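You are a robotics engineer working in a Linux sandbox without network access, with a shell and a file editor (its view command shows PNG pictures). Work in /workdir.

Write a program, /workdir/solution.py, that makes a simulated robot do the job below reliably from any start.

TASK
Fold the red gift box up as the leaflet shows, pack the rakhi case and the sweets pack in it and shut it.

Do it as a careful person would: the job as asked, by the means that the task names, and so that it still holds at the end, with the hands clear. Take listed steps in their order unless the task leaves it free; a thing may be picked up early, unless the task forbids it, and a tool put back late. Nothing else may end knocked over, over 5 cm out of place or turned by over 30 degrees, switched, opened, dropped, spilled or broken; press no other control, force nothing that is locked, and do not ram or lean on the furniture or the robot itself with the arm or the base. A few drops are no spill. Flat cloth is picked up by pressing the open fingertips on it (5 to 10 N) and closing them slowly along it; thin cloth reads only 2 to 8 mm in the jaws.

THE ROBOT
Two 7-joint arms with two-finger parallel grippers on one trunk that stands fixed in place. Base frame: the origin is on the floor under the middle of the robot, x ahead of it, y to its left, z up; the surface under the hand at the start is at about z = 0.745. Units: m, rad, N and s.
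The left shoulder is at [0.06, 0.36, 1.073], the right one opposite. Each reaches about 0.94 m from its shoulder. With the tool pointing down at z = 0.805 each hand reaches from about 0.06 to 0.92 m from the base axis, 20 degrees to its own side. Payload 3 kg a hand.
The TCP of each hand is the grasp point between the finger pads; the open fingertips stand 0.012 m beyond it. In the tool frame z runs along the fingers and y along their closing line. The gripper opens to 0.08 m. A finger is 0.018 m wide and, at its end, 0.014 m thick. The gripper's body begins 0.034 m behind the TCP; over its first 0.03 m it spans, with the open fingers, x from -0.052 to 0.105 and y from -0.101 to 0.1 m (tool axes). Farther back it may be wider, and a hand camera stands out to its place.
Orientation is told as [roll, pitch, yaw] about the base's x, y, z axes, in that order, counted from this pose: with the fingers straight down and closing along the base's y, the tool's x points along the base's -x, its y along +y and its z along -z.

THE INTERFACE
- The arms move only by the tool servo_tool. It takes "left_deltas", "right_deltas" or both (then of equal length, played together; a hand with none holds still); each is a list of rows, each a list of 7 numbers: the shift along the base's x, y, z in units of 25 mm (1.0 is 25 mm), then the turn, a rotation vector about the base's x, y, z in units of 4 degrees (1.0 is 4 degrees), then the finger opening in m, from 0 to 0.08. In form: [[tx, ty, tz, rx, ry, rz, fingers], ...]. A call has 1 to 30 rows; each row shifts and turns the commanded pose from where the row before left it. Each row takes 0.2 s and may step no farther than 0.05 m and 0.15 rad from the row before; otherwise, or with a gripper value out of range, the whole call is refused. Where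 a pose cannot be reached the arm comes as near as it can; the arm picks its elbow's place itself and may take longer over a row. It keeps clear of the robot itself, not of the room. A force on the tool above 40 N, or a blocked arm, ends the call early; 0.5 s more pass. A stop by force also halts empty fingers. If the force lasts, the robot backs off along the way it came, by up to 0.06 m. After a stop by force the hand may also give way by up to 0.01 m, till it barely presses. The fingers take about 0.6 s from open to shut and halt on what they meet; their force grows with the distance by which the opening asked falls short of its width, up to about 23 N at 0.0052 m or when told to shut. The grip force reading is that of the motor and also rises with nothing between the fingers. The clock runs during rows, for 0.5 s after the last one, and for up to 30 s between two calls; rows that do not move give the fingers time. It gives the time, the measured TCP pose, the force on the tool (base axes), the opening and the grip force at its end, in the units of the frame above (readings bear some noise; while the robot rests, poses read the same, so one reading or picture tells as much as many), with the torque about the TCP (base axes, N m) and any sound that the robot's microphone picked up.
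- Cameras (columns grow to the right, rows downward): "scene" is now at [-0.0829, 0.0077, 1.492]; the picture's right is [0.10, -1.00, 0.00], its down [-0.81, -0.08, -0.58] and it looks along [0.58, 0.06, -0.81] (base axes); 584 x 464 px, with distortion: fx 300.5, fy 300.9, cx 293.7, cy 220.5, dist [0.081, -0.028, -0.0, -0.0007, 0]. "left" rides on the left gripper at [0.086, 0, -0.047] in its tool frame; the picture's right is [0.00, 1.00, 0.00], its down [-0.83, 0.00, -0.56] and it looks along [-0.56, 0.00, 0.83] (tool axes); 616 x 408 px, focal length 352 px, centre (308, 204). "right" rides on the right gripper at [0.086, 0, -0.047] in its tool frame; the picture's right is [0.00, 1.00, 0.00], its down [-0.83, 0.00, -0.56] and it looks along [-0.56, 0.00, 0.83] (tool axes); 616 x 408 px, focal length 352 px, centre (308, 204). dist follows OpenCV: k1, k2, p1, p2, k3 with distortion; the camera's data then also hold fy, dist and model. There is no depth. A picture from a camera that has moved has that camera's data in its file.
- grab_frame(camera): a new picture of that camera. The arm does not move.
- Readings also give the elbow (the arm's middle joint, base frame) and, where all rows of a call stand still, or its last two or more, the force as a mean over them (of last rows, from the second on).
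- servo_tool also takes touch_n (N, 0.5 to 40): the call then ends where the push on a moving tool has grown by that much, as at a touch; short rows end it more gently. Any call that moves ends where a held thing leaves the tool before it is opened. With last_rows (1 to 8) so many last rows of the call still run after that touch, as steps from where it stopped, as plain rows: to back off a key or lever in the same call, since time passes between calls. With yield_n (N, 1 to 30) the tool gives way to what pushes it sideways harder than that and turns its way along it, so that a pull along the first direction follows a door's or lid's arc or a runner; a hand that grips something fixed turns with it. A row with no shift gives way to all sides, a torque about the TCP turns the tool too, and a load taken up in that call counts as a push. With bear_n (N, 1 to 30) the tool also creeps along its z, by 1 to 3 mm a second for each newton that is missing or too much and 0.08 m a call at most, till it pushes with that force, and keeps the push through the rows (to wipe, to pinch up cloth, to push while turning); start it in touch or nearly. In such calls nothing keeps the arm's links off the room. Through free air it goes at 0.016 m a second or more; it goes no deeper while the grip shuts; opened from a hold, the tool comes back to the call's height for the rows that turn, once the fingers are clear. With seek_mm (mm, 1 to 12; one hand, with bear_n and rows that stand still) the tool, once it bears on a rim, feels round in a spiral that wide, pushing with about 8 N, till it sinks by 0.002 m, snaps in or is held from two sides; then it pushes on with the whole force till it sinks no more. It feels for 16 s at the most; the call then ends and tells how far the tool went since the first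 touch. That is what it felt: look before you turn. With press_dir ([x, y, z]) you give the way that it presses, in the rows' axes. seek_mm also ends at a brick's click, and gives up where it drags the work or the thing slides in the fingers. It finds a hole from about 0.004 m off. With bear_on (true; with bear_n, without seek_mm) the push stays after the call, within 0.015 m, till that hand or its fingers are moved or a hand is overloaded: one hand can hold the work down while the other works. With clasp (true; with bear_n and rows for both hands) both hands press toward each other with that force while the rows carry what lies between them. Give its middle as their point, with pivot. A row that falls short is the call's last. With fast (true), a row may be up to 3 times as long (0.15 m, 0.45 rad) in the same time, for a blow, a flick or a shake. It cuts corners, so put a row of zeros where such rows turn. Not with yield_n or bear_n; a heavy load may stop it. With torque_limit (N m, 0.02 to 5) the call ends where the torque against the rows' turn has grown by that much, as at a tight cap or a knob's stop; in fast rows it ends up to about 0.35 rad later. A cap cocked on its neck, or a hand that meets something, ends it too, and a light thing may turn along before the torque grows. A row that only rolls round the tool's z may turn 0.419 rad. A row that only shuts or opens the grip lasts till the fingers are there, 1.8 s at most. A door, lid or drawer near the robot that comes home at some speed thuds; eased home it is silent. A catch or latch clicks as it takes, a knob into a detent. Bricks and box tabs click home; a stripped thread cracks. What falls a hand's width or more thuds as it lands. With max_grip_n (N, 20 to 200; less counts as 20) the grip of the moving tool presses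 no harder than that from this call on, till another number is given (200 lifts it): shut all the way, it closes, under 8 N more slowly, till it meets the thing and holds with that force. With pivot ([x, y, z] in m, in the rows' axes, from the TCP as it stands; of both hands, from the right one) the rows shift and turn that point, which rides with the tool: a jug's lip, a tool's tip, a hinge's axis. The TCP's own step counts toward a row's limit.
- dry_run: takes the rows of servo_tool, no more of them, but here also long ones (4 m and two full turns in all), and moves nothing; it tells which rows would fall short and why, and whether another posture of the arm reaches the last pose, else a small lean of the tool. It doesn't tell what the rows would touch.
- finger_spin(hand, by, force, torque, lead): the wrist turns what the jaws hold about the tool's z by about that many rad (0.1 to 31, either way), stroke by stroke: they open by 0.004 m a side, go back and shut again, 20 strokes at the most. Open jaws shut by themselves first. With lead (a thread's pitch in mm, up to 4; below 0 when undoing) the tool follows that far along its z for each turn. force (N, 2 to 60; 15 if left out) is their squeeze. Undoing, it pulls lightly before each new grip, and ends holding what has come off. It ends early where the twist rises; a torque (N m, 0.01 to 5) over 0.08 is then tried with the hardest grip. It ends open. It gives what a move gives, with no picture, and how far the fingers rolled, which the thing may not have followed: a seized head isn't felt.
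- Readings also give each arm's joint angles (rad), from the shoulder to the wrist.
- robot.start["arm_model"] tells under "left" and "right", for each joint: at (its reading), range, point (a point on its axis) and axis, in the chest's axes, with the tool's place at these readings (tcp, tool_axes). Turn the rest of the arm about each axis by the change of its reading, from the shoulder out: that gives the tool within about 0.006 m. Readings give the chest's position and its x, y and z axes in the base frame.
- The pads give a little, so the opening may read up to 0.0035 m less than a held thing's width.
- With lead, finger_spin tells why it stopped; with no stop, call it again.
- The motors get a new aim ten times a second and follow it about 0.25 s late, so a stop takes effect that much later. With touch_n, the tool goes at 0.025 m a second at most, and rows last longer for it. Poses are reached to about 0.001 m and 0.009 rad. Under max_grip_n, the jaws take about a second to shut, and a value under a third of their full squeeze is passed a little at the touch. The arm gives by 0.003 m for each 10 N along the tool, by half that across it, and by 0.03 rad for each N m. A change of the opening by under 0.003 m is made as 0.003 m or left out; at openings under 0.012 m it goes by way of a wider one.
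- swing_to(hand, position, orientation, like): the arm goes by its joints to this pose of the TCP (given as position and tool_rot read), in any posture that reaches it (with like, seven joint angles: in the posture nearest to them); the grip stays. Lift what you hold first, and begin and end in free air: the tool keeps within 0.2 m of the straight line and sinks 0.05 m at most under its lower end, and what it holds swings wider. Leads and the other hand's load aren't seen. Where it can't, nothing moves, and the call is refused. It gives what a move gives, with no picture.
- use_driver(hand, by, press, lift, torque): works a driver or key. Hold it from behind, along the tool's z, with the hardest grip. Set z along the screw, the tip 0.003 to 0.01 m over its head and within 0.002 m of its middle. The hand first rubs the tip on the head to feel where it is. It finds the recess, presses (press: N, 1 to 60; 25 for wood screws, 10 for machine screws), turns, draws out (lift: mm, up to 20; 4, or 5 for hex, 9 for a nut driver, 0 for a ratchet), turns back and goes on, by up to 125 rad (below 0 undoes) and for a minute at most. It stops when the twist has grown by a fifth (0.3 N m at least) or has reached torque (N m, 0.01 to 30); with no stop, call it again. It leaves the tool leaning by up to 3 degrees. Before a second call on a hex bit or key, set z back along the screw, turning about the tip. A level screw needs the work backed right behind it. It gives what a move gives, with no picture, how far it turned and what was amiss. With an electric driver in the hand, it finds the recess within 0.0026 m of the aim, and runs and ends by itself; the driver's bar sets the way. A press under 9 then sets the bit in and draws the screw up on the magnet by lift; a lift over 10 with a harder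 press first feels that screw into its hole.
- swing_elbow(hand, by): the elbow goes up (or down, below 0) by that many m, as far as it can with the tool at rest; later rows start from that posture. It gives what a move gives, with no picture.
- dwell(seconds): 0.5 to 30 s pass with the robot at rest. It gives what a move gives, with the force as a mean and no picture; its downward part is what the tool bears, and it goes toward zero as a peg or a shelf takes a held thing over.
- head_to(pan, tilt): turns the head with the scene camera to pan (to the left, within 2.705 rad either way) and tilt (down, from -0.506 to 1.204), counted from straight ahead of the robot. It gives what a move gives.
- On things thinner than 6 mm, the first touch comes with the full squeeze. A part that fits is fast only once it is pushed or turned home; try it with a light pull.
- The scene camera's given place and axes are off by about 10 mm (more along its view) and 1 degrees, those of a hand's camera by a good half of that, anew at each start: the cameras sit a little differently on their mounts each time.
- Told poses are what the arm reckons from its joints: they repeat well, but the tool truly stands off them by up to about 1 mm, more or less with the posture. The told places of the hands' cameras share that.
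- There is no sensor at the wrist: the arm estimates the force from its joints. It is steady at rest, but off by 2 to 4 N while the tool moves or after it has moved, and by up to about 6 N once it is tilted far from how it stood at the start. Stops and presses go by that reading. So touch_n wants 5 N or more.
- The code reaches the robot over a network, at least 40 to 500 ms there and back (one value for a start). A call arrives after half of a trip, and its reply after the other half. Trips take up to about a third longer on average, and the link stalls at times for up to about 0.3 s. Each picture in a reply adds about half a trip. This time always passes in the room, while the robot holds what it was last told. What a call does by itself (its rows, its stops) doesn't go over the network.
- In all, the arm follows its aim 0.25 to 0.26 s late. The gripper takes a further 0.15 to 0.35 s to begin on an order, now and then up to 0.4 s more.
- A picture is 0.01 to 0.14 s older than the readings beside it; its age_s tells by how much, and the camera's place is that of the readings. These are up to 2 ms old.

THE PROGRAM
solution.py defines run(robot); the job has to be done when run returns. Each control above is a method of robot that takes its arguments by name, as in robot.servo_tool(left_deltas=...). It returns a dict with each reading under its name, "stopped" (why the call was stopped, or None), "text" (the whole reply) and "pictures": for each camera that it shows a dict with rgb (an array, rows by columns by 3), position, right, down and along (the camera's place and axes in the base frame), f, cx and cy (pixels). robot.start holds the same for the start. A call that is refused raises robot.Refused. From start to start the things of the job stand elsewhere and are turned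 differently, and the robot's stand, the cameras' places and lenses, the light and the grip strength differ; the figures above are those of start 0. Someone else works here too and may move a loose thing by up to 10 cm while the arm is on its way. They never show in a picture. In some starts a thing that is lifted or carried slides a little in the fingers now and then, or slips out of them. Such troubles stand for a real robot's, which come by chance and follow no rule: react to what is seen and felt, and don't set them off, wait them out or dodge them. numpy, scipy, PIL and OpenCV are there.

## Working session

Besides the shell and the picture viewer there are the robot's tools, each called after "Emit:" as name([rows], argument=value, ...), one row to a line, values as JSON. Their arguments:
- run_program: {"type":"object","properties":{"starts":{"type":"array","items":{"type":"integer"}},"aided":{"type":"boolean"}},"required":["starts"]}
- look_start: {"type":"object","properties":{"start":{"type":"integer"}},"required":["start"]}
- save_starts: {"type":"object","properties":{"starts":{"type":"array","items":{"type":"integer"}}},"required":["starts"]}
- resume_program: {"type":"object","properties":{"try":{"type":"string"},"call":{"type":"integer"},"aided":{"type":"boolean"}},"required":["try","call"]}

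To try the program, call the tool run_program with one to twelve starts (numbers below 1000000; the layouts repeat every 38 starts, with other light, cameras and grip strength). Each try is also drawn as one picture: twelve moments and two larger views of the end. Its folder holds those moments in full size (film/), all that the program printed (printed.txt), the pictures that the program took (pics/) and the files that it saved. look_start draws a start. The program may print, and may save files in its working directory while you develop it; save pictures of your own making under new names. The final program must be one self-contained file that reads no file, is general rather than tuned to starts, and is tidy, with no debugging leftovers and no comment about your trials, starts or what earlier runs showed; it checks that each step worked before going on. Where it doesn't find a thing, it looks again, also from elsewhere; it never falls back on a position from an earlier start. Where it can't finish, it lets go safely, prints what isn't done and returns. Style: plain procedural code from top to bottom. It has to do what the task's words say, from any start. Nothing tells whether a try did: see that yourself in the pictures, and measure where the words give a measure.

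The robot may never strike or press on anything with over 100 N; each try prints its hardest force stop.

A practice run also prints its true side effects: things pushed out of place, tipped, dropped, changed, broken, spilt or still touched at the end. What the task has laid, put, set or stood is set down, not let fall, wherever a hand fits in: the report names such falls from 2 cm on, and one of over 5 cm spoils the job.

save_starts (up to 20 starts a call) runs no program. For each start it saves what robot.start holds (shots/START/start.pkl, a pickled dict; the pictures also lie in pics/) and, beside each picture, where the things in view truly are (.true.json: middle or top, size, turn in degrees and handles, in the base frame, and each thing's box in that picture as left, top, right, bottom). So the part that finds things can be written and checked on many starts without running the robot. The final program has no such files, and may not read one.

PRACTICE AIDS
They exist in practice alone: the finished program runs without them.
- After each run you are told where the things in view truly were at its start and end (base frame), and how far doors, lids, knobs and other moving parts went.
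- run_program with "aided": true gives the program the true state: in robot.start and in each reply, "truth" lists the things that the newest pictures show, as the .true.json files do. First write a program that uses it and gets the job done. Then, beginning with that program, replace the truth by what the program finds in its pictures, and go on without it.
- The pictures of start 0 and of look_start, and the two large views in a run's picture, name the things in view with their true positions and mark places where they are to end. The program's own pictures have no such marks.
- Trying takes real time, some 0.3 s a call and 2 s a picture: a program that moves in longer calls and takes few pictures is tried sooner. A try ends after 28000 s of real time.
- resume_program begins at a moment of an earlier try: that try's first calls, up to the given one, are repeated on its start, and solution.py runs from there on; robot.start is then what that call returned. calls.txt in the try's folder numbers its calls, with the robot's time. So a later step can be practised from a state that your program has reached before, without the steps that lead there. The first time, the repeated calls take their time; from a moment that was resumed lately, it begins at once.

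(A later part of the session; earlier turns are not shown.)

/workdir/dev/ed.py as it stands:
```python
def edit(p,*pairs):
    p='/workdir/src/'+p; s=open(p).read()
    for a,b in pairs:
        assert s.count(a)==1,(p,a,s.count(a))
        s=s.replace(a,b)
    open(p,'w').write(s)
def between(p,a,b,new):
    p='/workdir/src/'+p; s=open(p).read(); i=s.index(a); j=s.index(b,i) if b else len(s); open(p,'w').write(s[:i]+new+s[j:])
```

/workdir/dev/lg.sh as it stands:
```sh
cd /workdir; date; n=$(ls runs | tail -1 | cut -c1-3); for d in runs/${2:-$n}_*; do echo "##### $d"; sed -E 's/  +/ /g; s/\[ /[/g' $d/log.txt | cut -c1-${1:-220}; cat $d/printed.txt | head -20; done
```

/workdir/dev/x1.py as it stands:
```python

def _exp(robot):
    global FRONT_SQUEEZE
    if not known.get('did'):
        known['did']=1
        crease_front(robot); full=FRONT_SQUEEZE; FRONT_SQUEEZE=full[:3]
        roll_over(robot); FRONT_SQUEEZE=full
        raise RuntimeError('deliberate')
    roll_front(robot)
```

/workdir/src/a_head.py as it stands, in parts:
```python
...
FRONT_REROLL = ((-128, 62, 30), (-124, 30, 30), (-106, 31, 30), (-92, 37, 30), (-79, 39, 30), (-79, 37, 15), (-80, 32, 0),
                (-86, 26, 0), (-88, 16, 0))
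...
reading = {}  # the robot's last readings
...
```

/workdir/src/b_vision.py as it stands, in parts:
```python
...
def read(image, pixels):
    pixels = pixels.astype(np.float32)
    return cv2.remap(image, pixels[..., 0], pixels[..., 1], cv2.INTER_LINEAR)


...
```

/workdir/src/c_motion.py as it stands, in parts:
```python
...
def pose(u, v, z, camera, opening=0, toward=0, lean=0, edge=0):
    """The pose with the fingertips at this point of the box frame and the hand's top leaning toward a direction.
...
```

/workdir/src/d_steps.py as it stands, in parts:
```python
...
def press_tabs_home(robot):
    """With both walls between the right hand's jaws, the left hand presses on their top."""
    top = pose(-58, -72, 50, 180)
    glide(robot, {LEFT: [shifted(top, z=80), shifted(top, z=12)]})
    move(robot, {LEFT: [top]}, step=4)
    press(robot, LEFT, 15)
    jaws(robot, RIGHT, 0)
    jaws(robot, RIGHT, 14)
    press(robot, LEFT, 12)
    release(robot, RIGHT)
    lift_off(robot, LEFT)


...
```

Emit:
resume_program(try="073_start13", call=246, aided=true)

```text
start 13: the program ran to its end; ended at 713 s after 127 calls; force stops 0; side effects: none; picture: runs/075_start13/film.png
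truly, at the start (base frame, m): red gift box middle [0.454, 0.104, 0.746], turned -123.0 degrees; rakhi case middle [0.498, 0.309, 0.754], turned -154.0 degrees; red gift box inside top [0.455, 0.103, 0.748], turned -123.0 degrees; sweets pack middle [0.445, -0.211, 0.754], turned 101.0 degrees; red gift box right lid wing middle [0.567, -0.082, 0.746], turned to 0.0 degrees (shut 90.0, open 0.0); orange t-shirt middle [0.671, 0.455, 0.777], its own corners (two of the hem, then the upper outer ends) [[0.592, 0.45, 0.746], [0.664, 0.458, 0.746], [0.72, 0.356, 0.746], [0.616, 0.532, 0.746]], the middle of its top edge [0.755, 0.432, 0.75], 20% lying open; red gift box right back ear middle [0.48, -0.037, 0.746], turned to 0.0 degrees (shut 90.0, open 0.0); red gift box lid middle [0.616, -0.002, 0.746], turned to 0.0 degrees (shut 90.0, open 0.0); red gift box lid flap middle [0.691, -0.05, 0.746], turned to 0.0 degrees (shut 90.0, open 0.0); red gift box back wall middle [0.537, 0.049, 0.746], turned to -0.0 degrees (shut 90.0, open 0.0); red gift box left front ear middle [0.425, 0.246, 0.746], turned to -0.0 degrees (shut 90.0, open 0.0); red gift box left side middle [0.51, 0.191, 0.746], turned to 0.0 degrees (shut 90.0, open 0.0); red gift box right side middle [0.397, 0.016, 0.746], turned to 0.0 degrees (shut 90.0, open 0.0); red gift box left lid wing middle [0.669, 0.076, 0.746], turned to 0.0 degrees (shut 90.0, open 0.0); red gift box left back ear middle [0.593, 0.137, 0.746], turned to 0.0 degrees (shut 90.0, open 0.0); red gift box front wall middle [0.37, 0.158, 0.746], turned to -0.0 degrees (shut 90.0, open 0.0)
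truly, at the end (base frame, m): red gift box middle [0.401, -0.001, 0.747], turned -90.0 degrees; rakhi case middle [0.438, 0.375, 0.754], turned -180.0 degrees; red gift box inside top [0.402, -0.001, 0.748], turned -90.0 degrees; sweets pack middle [0.439, -0.374, 0.754], turned 0.0 degrees; red gift box right side middle [0.4, -0.083, 0.769], turned to 89.0 degrees (shut 90.0, open 0.0); red gift box left side middle [0.401, 0.081, 0.769], turned to 89.0 degrees (shut 90.0, open 0.0); red gift box right back ear middle [0.475, -0.058, 0.769], turned to 87.5 degrees (shut 90.0, open 0.0); red gift box left back ear middle [0.476, 0.055, 0.769], turned to 86.3 degrees (shut 90.0, open 0.0); red gift box wall top middle [0.327, -0.001, 0.792], turned to 86.8 degrees (shut 90.0, open 0.0); red gift box inner wall middle [0.331, -0.001, 0.77], turned to 92.2 degrees (shut 90.0, open 0.0); red gift box front wall middle [0.324, -0.001, 0.769], turned to 89.3 degrees (shut 90.0, open 0.0); red gift box back wall middle [0.5, -0.002, 0.747], turned to -0.1 degrees (shut 90.0, open 0.0); red gift box right lid wing middle [0.596, -0.096, 0.747], turned to 1.2 degrees (shut 90.0, open 0.0); red gift box left lid wing middle [0.597, 0.092, 0.747], turned to 1.3 degrees (shut 90.0, open 0.0); red gift box lid middle [0.594, -0.002, 0.746], turned to 0.1 degrees (shut 90.0, open 0.0); red gift box lid flap middle [0.683, -0.003, 0.747], turned to 0.1 degrees (shut 90.0, open 0.0)
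truly, parts that move: red gift box right lid wing turns from 90 (shut) to 0 (open) degrees: 0 at the start, 0 to 1.3 on the way, 1.2 at the end; red gift box right back ear turns from 90 (shut) to 0 (open) degrees: 0 at the start, 0 to 89.9 on the way, 87.5 at the end; red gift box lid turns from 90 (shut) to 0 (open) degrees: 0 at the start, -0.4 to 0.1 on the way, 0.1 at the end; red gift box lid flap turns from 90 (shut) to 0 (open) degrees: 0 at the start, 0 to 0.1 on the way, 0.1 at the end; red gift box back wall turns from 90 (shut) to 0 (open) degrees: -0 at the start, -1.3 to 0.7 on the way, -0.1 at the end; red gift box left front ear turns from 90 (shut) to 0 (open) degrees: -0 at the start, -0 to 103.1 on the way, 89.6 at the end; red gift box left side turns from 90 (shut) to 0 (open) degrees: 0 at the start, 0 to 90.6 on the way, 89 at the end; red gift box right side turns from 90 (shut) to 0 (open) degrees: 0 at the start, 0 to 90.6 on the way, 89 at the end
Trouble while exp: deliberate.
Trouble while exp: a hand could not reach its place.
Trouble while exp: a hand could not reach its place.
```

```bash
cd /workdir && bash dev/lg.sh 170
```

```text
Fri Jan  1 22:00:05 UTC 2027
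##### runs/075_start13
== step 5 _exp t=478 call=246 LS=89 RS=89 LFE=83 RFE=83 LBE=87 RBE=88
 #251 press l[-59.6 -137.9 2.3] F[-6.3 0.5 28.8] w32.6 
 #257 jaws r[54.4 72.9 21.5] F[1. -3. 1.3] w2.7 
 #264 jaws r[54.7 73.5 21.2] F[0.4 0.6 1.2] w19.0 FW=14
#268 t=514 survey ok=0.85 box(452,11,-93) err(1.1,-0.8,0.4) FW=14/14 WT=0/1 IW=1/1 1.0s
 #273 press l[-57.7 84.5 4.3] F[-0.4 -0.8 18.6] w79.6 
 #275 glance right [-1.6 -0.5 0. ] box(451,11,-93) err(0.0,-1.0,0.4)
 #276 roll_over r[59.6 -222.7 21.5] F[0.1 -0.3 0.3] w40.1 
 #278 roll_over r[60. -71.9 29. ] F[-0.5 1.3 7.2] w40.5 LS=91 LFE=93 RFE=93 FW=91 WT=98 IW=40
 #279 roll_over r[59.8 -69.6 8.9] F[0.8 1.6 2.8] w40.5 LFE=91 RFE=91 IW=57
 #280 roll_over r[60.5 -66.8 7. ] F[-0.9 2. 2.1] w34.7 
 #281 roll_over r[61.1 -65.7 7. ] F[-0.3 3. 3.2] w28.2 FW=89 IW=60
FAIL #283 RuntimeError('deliberate')
#289 t=558 survey ok=0.87 box(451,10,-93) err(1.3,-0.6,0.4) LS=89/89 RS=90/89 FW=53/51 WT=44/56 IW=42/32 1.1s
== step 5 _exp t=558 call=289 LS=89 LFE=86 RFE=86 FW=51 WT=56 IW=32
 #294 press l[-57.5 85.5 4. ] F[-0.9 -2.2 20.3] w79.6 
 #295 elbow travel<approach r out=-114 q=[-0.4 -0.4 1.4 2.8 -0.4 0.2 -0.1]
 #296 glance right [-2.5 0.9 0. ] box(449,11,-93) err(-0.8,0.1,0.5)
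 #297 roll_over r[59.4 -109.6 71.5] F[-0.2 0.6 1.6] w40.5 
 #298 roll_over r[60.6 -69. 16.8] F[2.1 0.8 2.7] w40.5 LFE=90 RFE=90 FW=88 WT=93 IW=54
 #299 roll_over r[61.3 -71.8 8.8] F[0.1 1.5 2.1] w40.5 WT=97 IW=59
 #300 roll_over r[60.5 -68.3 8. ] F[1.3 -0. 2.4] w33.7 
 #301 roll_over r[60.7 -66.5 7.7] F[-0.2 1.2 2.1] w28.2 IW=61
 #302 roll_over r[60.1 -67.7 7.6] F[-0.8 2.5 3.2] w24.1 WT=94 IW=65
 #303 roll_over r[60.1 -70.5 8.3] F[-2.1 4.2 3.7] w19.4 WT=82 IW=84
 #304 roll_over r[60.2 -73.2 9. ] F[-0.6 3.1 4.8] w13.9 WT=71 IW=102
 NOTE #307 glide<press_tabs_home left hand out of reach, approached as far as the arm can: row 8 (row 8: the arm would meet the other arm; short by 0.009 m and 0.017 rad)
FAIL #307 RuntimeError('a hand could not reach its place')
#315 t=612 survey ok=0.88 box(451,10,-93) err(1.7,-0.4,0.3) LS=89/88 RS=89/89 FW=49/51 WT=57/56 IW=59/60 1.1s
== step 5 _exp t=612 call=315 LFE=86 RFE=86 FW=51 WT=56 IW=60
 #320 press l[-57.4 85. 4. ] F[-2.3 0.3 19.3] w79.9 
 #321 elbow travel<approach r out=-123 q=[-0.4 -0.4 1.4 2.8 -0.4 0.1 -0.1]
 #323 roll_over r[60.6 -110. 71.9] F[-0.3 0.8 0.4] w39.8 
 #324 roll_over r[59.6 -68. 15.7] F[-0.5 0.5 1.9] w40.1 LFE=89 RFE=89 FW=87 WT=70 IW=78
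 #325 roll_over r[60. -70.4 7.3] F[0.9 0.8 1.5] w40.1 WT=73 IW=81
 #326 roll_over r[59.7 -67.8 6.3] F[0.3 1.4 0.2] w34.3 
 #327 roll_over r[60. -66.6 6.1] F[0.3 -3.5 -1.4] w27.5 IW=85
 STOP #328 roll_over<roll_front stopped in row 3 (right hand): the held thing left the tool; the commanded pose [0.26, 0.61, 0.26, 2.19, 0.15, 0.27, -1.28] [-1.79, -0.48,
 #328 roll_over r[59.9 -67.6 6. ] F[-0.9 -0.9 -0.5] w21.4 FW=88 WT=77 IW=88
 #329 roll_over r[59.9 -70.8 7.4] F[1. -0.6 0.7] w14.3 WT=72 IW=101
 #330 roll_over r[59.9 -73.1 7.3] F[1.5 0.5 0.5] w13.6 IW=103
 NOTE #333 glide<press_tabs_home left hand out of reach, approached as far as the arm can: row 8 (row 8: the arm would meet the other arm; short by 0.018 m and 0.017 rad)
FAIL #333 RuntimeError('a hand could not reach its place')
#340 t=659 survey ok=0.89 box(451,9,-93) err(0.9,-0.5,0.1) LS=90/89 RS=89/89 LFE=82/90 FW=88/89 WT=90/71 IW=90/104 1.1s
 #346 jaws r[39.8 -72.4 26.2] F[0.6 -1.3 1.4] w9.2 IW=107
 #348 jaws r[39.9 -72.6 26.6] F[0.5 0.7 0.4] w25.2 WT=70
#352 t=678 survey ok=0.92 box(402,-1,-90) err(0.5,-0.6,-0.2) LFE=82/90 WT=90/70 IW=90/108 BW=1/-0 LID=-1/0 0.6s
== step 5 _exp t=678 call=352 
 #358 jaws r[59.1 -72.1 6.3] F[0.8 -0.4 0.1] w9.2 WT=72
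 #359 jaws r[59.1 -72.2 6.8] F[1. -0.6 -0.1] w12.2 WT=70
 #363 press l[-57.7 -72.1 49.4] F[-4.5 -4.6 14.8] w0.0 
 #364 jaws r[59.1 -72.7 6.9] F[-0.2 -1.6 -0.2] w9.2 WT=74
 NOTE #365 jaws<press_tabs_home heard: click, click
 #365 jaws r[59.1 -72.7 6.9] F[-0.7 -0.9 -0.1] w14.3 WT=82 IW=97
 #366 press l[-57.4 -71.7 47.8] F[-3.5 -1.3 21.2] w0.0 WT=85 IW=94
 #367 jaws r[59. -72.9 7. ] F[-0.6 -0.9 0. ] w30.3 WT=86 IW=93
#373 t=713 survey ok=0.91 box(401,-2,-90) err(0.3,-1.0,-0.4) LS=90/89 RS=90/89 LFE=82/90 FW=88/89 WT=90/87 IW=90/92 1.1s
== step 6 crease_lid t=713 call=373 
END t=713 box(401,-2,-90) err(0.3,-1.0,-0.4) LS=89 RS=89 LFE=90 RFE=90 LBE=86 RBE=88 FW=89 WT=87 IW=92 BW=-0 LID=0 LW=1 RW=1 FL=0 edge 249.0
Trouble while exp: deliberate.
Trouble while exp: a hand could not reach its place.
Trouble while exp: a hand could not reach its place.
```

```bash
cd /workdir && python3 - <<'E'
exec(open('dev/ed.py').read())
edit('d_steps.py',('''    top = pose(-58, -72, 50, 180)
''','''    top = pose(-58, -72, 50, 180)
    if reading["right_joint angles"][2] > 0.8:
        with suppress(robot.Refused):
            reading.update(robot.swing_elbow(hand="right", by=0.1))
'''))
E
python3 dev/mk.py 5 5 073_start13 -x x1.py -v press,travel
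```

```text
resume 073_start13 call 246
```

Emit:
resume_program(try="073_start13", call=246, aided=true)

```text
start 13: the program ran to its end; ended at 622 s after 76 calls; force stops 0; side effects: none; picture: runs/076_start13/film.png
truly, at the start (base frame, m): red gift box middle [0.454, 0.104, 0.746], turned -123.0 degrees; rakhi case middle [0.498, 0.309, 0.754], turned -154.0 degrees; red gift box inside top [0.455, 0.103, 0.748], turned -123.0 degrees; sweets pack middle [0.445, -0.211, 0.754], turned 101.0 degrees; red gift box right lid wing middle [0.567, -0.082, 0.746], turned to 0.0 degrees (shut 90.0, open 0.0); orange t-shirt middle [0.671, 0.455, 0.777], its own corners (two of the hem, then the upper outer ends) [[0.592, 0.45, 0.746], [0.664, 0.458, 0.746], [0.72, 0.356, 0.746], [0.616, 0.532, 0.746]], the middle of its top edge [0.755, 0.432, 0.75], 20% lying open; red gift box right back ear middle [0.48, -0.037, 0.746], turned to 0.0 degrees (shut 90.0, open 0.0); red gift box lid middle [0.616, -0.002, 0.746], turned to 0.0 degrees (shut 90.0, open 0.0); red gift box lid flap middle [0.691, -0.05, 0.746], turned to 0.0 degrees (shut 90.0, open 0.0); red gift box back wall middle [0.537, 0.049, 0.746], turned to -0.0 degrees (shut 90.0, open 0.0); red gift box left front ear middle [0.425, 0.246, 0.746], turned to -0.0 degrees (shut 90.0, open 0.0); red gift box left side middle [0.51, 0.191, 0.746], turned to 0.0 degrees (shut 90.0, open 0.0); red gift box right side middle [0.397, 0.016, 0.746], turned to 0.0 degrees (shut 90.0, open 0.0); red gift box left lid wing middle [0.669, 0.076, 0.746], turned to 0.0 degrees (shut 90.0, open 0.0); red gift box left back ear middle [0.593, 0.137, 0.746], turned to 0.0 degrees (shut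 90.0, open 0.0); red gift box front wall middle [0.37, 0.158, 0.746], turned to -0.0 degrees (shut 90.0, open 0.0)
truly, at the end (base frame, m): red gift box middle [0.448, 0.011, 0.747], turned -92.0 degrees; rakhi case middle [0.438, 0.375, 0.754], turned -180.0 degrees; red gift box inside top [0.449, 0.011, 0.748], turned -92.0 degrees; sweets pack middle [0.439, -0.374, 0.754], turned 0.0 degrees; red gift box right side middle [0.444, -0.071, 0.769], turned to 89.8 degrees (shut 90.0, open 0.0); red gift box left side middle [0.451, 0.093, 0.769], turned to 89.2 degrees (shut 90.0, open 0.0); red gift box right back ear middle [0.52, -0.048, 0.769], turned to 87.7 degrees (shut 90.0, open 0.0); red gift box left back ear middle [0.524, 0.065, 0.769], turned to 86.6 degrees (shut 90.0, open 0.0); red gift box wall top middle [0.374, 0.014, 0.792], turned to 90.4 degrees (shut 90.0, open 0.0); red gift box inner wall middle [0.378, 0.014, 0.769], turned to 88.7 degrees (shut 90.0, open 0.0); red gift box front wall middle [0.371, 0.014, 0.769], turned to 89.3 degrees (shut 90.0, open 0.0); red gift box back wall middle [0.547, 0.007, 0.747], turned to -0.1 degrees (shut 90.0, open 0.0); red gift box right lid wing middle [0.64, -0.091, 0.747], turned to 1.2 degrees (shut 90.0, open 0.0); red gift box left lid wing middle [0.647, 0.097, 0.747], turned to 1.3 degrees (shut 90.0, open 0.0); red gift box lid middle [0.641, 0.004, 0.746], turned to 0.1 degrees (shut 90.0, open 0.0); red gift box lid flap middle [0.73, 0.0, 0.747], turned to 0.0 degrees (shut 90.0, open 0.0)
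truly, parts that move: red gift box right lid wing turns from 90 (shut) to 0 (open) degrees: 0 at the start, 0 to 1.3 on the way, 1.2 at the end; red gift box right back ear turns from 90 (shut) to 0 (open) degrees: 0 at the start, 0 to 89.9 on the way, 87.7 at the end; red gift box lid turns from 90 (shut) to 0 (open) degrees: 0 at the start, -0.4 to 0.1 on the way, 0.1 at the end; red gift box lid flap turns from 90 (shut) to 0 (open) degrees: 0 at the start, 0 to 0 on the way, 0 at the end; red gift box back wall turns from 90 (shut) to 0 (open) degrees: -0 at the start, -1.4 to 0.7 on the way, -0.1 at the end; red gift box left front ear turns from 90 (shut) to 0 (open) degrees: -0 at the start, -0 to 103.6 on the way, 89.6 at the end; red gift box left side turns from 90 (shut) to 0 (open) degrees: 0 at the start, 0 to 90.6 on the way, 89.2 at the end; red gift box right side turns from 90 (shut) to 0 (open) degrees: 0 at the start, 0 to 90.6 on the way, 89.8 at the end
Trouble while exp: deliberate.
```

```bash
cd /workdir && bash dev/lg.sh 170; grep -n swing_elbow runs/076*/calls.txt
```

```text
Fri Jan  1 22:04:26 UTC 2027
##### runs/076_start13
== step 5 _exp t=478 call=246 LS=89 RS=89 LFE=83 RFE=83 LBE=87 RBE=88
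 #247 elbow travel<approach l out=0 q=[0.5 0. 0.3 2.8 0. 0.4 -0.8] r out=32 q=[0.5 -0.3 -0.3 2.4 -0.1 1. -1.3]
 #251 press l[-59.6 -137.9 2.3] F[-6.3 0.5 28.8] w32.6 
 #252 elbow travel<approach r out=-7 q=[0.7 0.3 -0.1 2.2 0. 0.6 -1. ]
 #266 elbow travel<survey l out=-14 q=[0.3 -0.2 0.2 2.5 0.1 0.8 -1.1] r out=2 q=[0.6 -0.2 -0. 2.5 -0. 0.8 -1. ]
#268 t=514 survey ok=0.85 box(453,11,-93) err(0.6,-0.8,0.2) FW=14/14 WT=0/1 IW=1/1 1.1s
 #269 elbow travel<approach l out=18 q=[0.3 0.4 0.2 2.2 0.2 0.5 -1.3] r out=23 q=[0.4 -0.3 -0.2 2.4 -0.1 1. -1.4]
 #273 press l[-57.5 85.3 4. ] F[-1.9 -2.1 21.5] w79.6 FW=14
 #274 elbow travel<approach r out=-3 q=[0.6 -0. 0.5 2.9 -0.2 0.3 -0.2]
 #275 glance right [-1.3 -0.2 -0. ] box(452,11,-93) err(-0.3,-0.0,0.1)
FAIL #283 RuntimeError('deliberate')
 #286 elbow travel<let_go l out=-3 q=[0.1 -0.3 0. 2.4 0. 1. -1.5] r out=-2 q=[0.1 -0.3 0. 2.4 0. 1. -1.5]
 #287 elbow travel<survey l out=-5 q=[0.2 -0.1 0.2 2.4 0. 0.9 -1.1] r out=-5 q=[0.2 -0.1 0.2 2.3 0. 0.9 -1.1]
#289 t=558 survey ok=0.88 box(451,10,-93) err(1.2,0.1,0.3) LS=89/88 RS=89/89 FW=53/51 WT=44/56 IW=42/32 1.1s
== step 5 _exp t=558 call=289 LFE=86 RFE=86 FW=51 WT=56 IW=32
 #290 elbow travel<approach l out=22 q=[0.2 0.4 0.3 2.2 0.2 0.4 -1.3] r out=-2 q=[0.1 -0.3 0. 2.4 0. 1. -1.4]
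 #294 press l[-57.8 85.1 4.1] F[-0.5 -2.9 23.2] w79.6 
 #295 elbow travel<approach r out=-116 q=[-0.4 -0.4 1.4 2.8 -0.4 0.2 -0.1]
 #296 glance right [-2.5 1. 0. ] box(449,11,-93) err(-1.0,0.6,0.3)
 NOTE #307 press_tabs_home<roll_front right hand out of reach, approached as far as the arm can: row 1
 #310 press l[-58.2 -71.5 49.7] F[-1.4 0.6 15.4] w0.0 LFE=90 RFE=90 FW=89 WT=71 IW=103
 NOTE #312 jaws<press_tabs_home heard: click, click
 #313 press l[-57.5 -71.4 47.7] F[-2.3 1.2 24. ] w0.0 WT=90 IW=90
 #320 elbow travel<survey l out=-2 q=[0.5 -0.2 0. 2.5 0. 0.8 -1.1] r out=1 q=[0.6 -0.2 -0. 2.5 0. 0.8 -1. ]
#322 t=622 survey ok=0.86 box(449,11,-92) err(1.0,-0.2,-0.3) LS=90/89 RS=90/90 LFE=82/90 FW=87/89 WT=90/90 IW=90/89 1.2s
== step 6 crease_lid t=622 call=322 
END t=622 box(449,11,-92) err(1.0,-0.2,-0.3) LS=89 RS=90 LFE=90 RFE=90 LBE=87 RBE=88 FW=89 WT=90 IW=89 BW=-0 LID=0 LW=1 RW=1 FL=0 edge 249.0
Trouble while exp: deliberate.
307:307 591.7 s swing_elbow
```

```bash
cd /workdir && python3 dev/mk.py; echo ok
```

```text
ok
```

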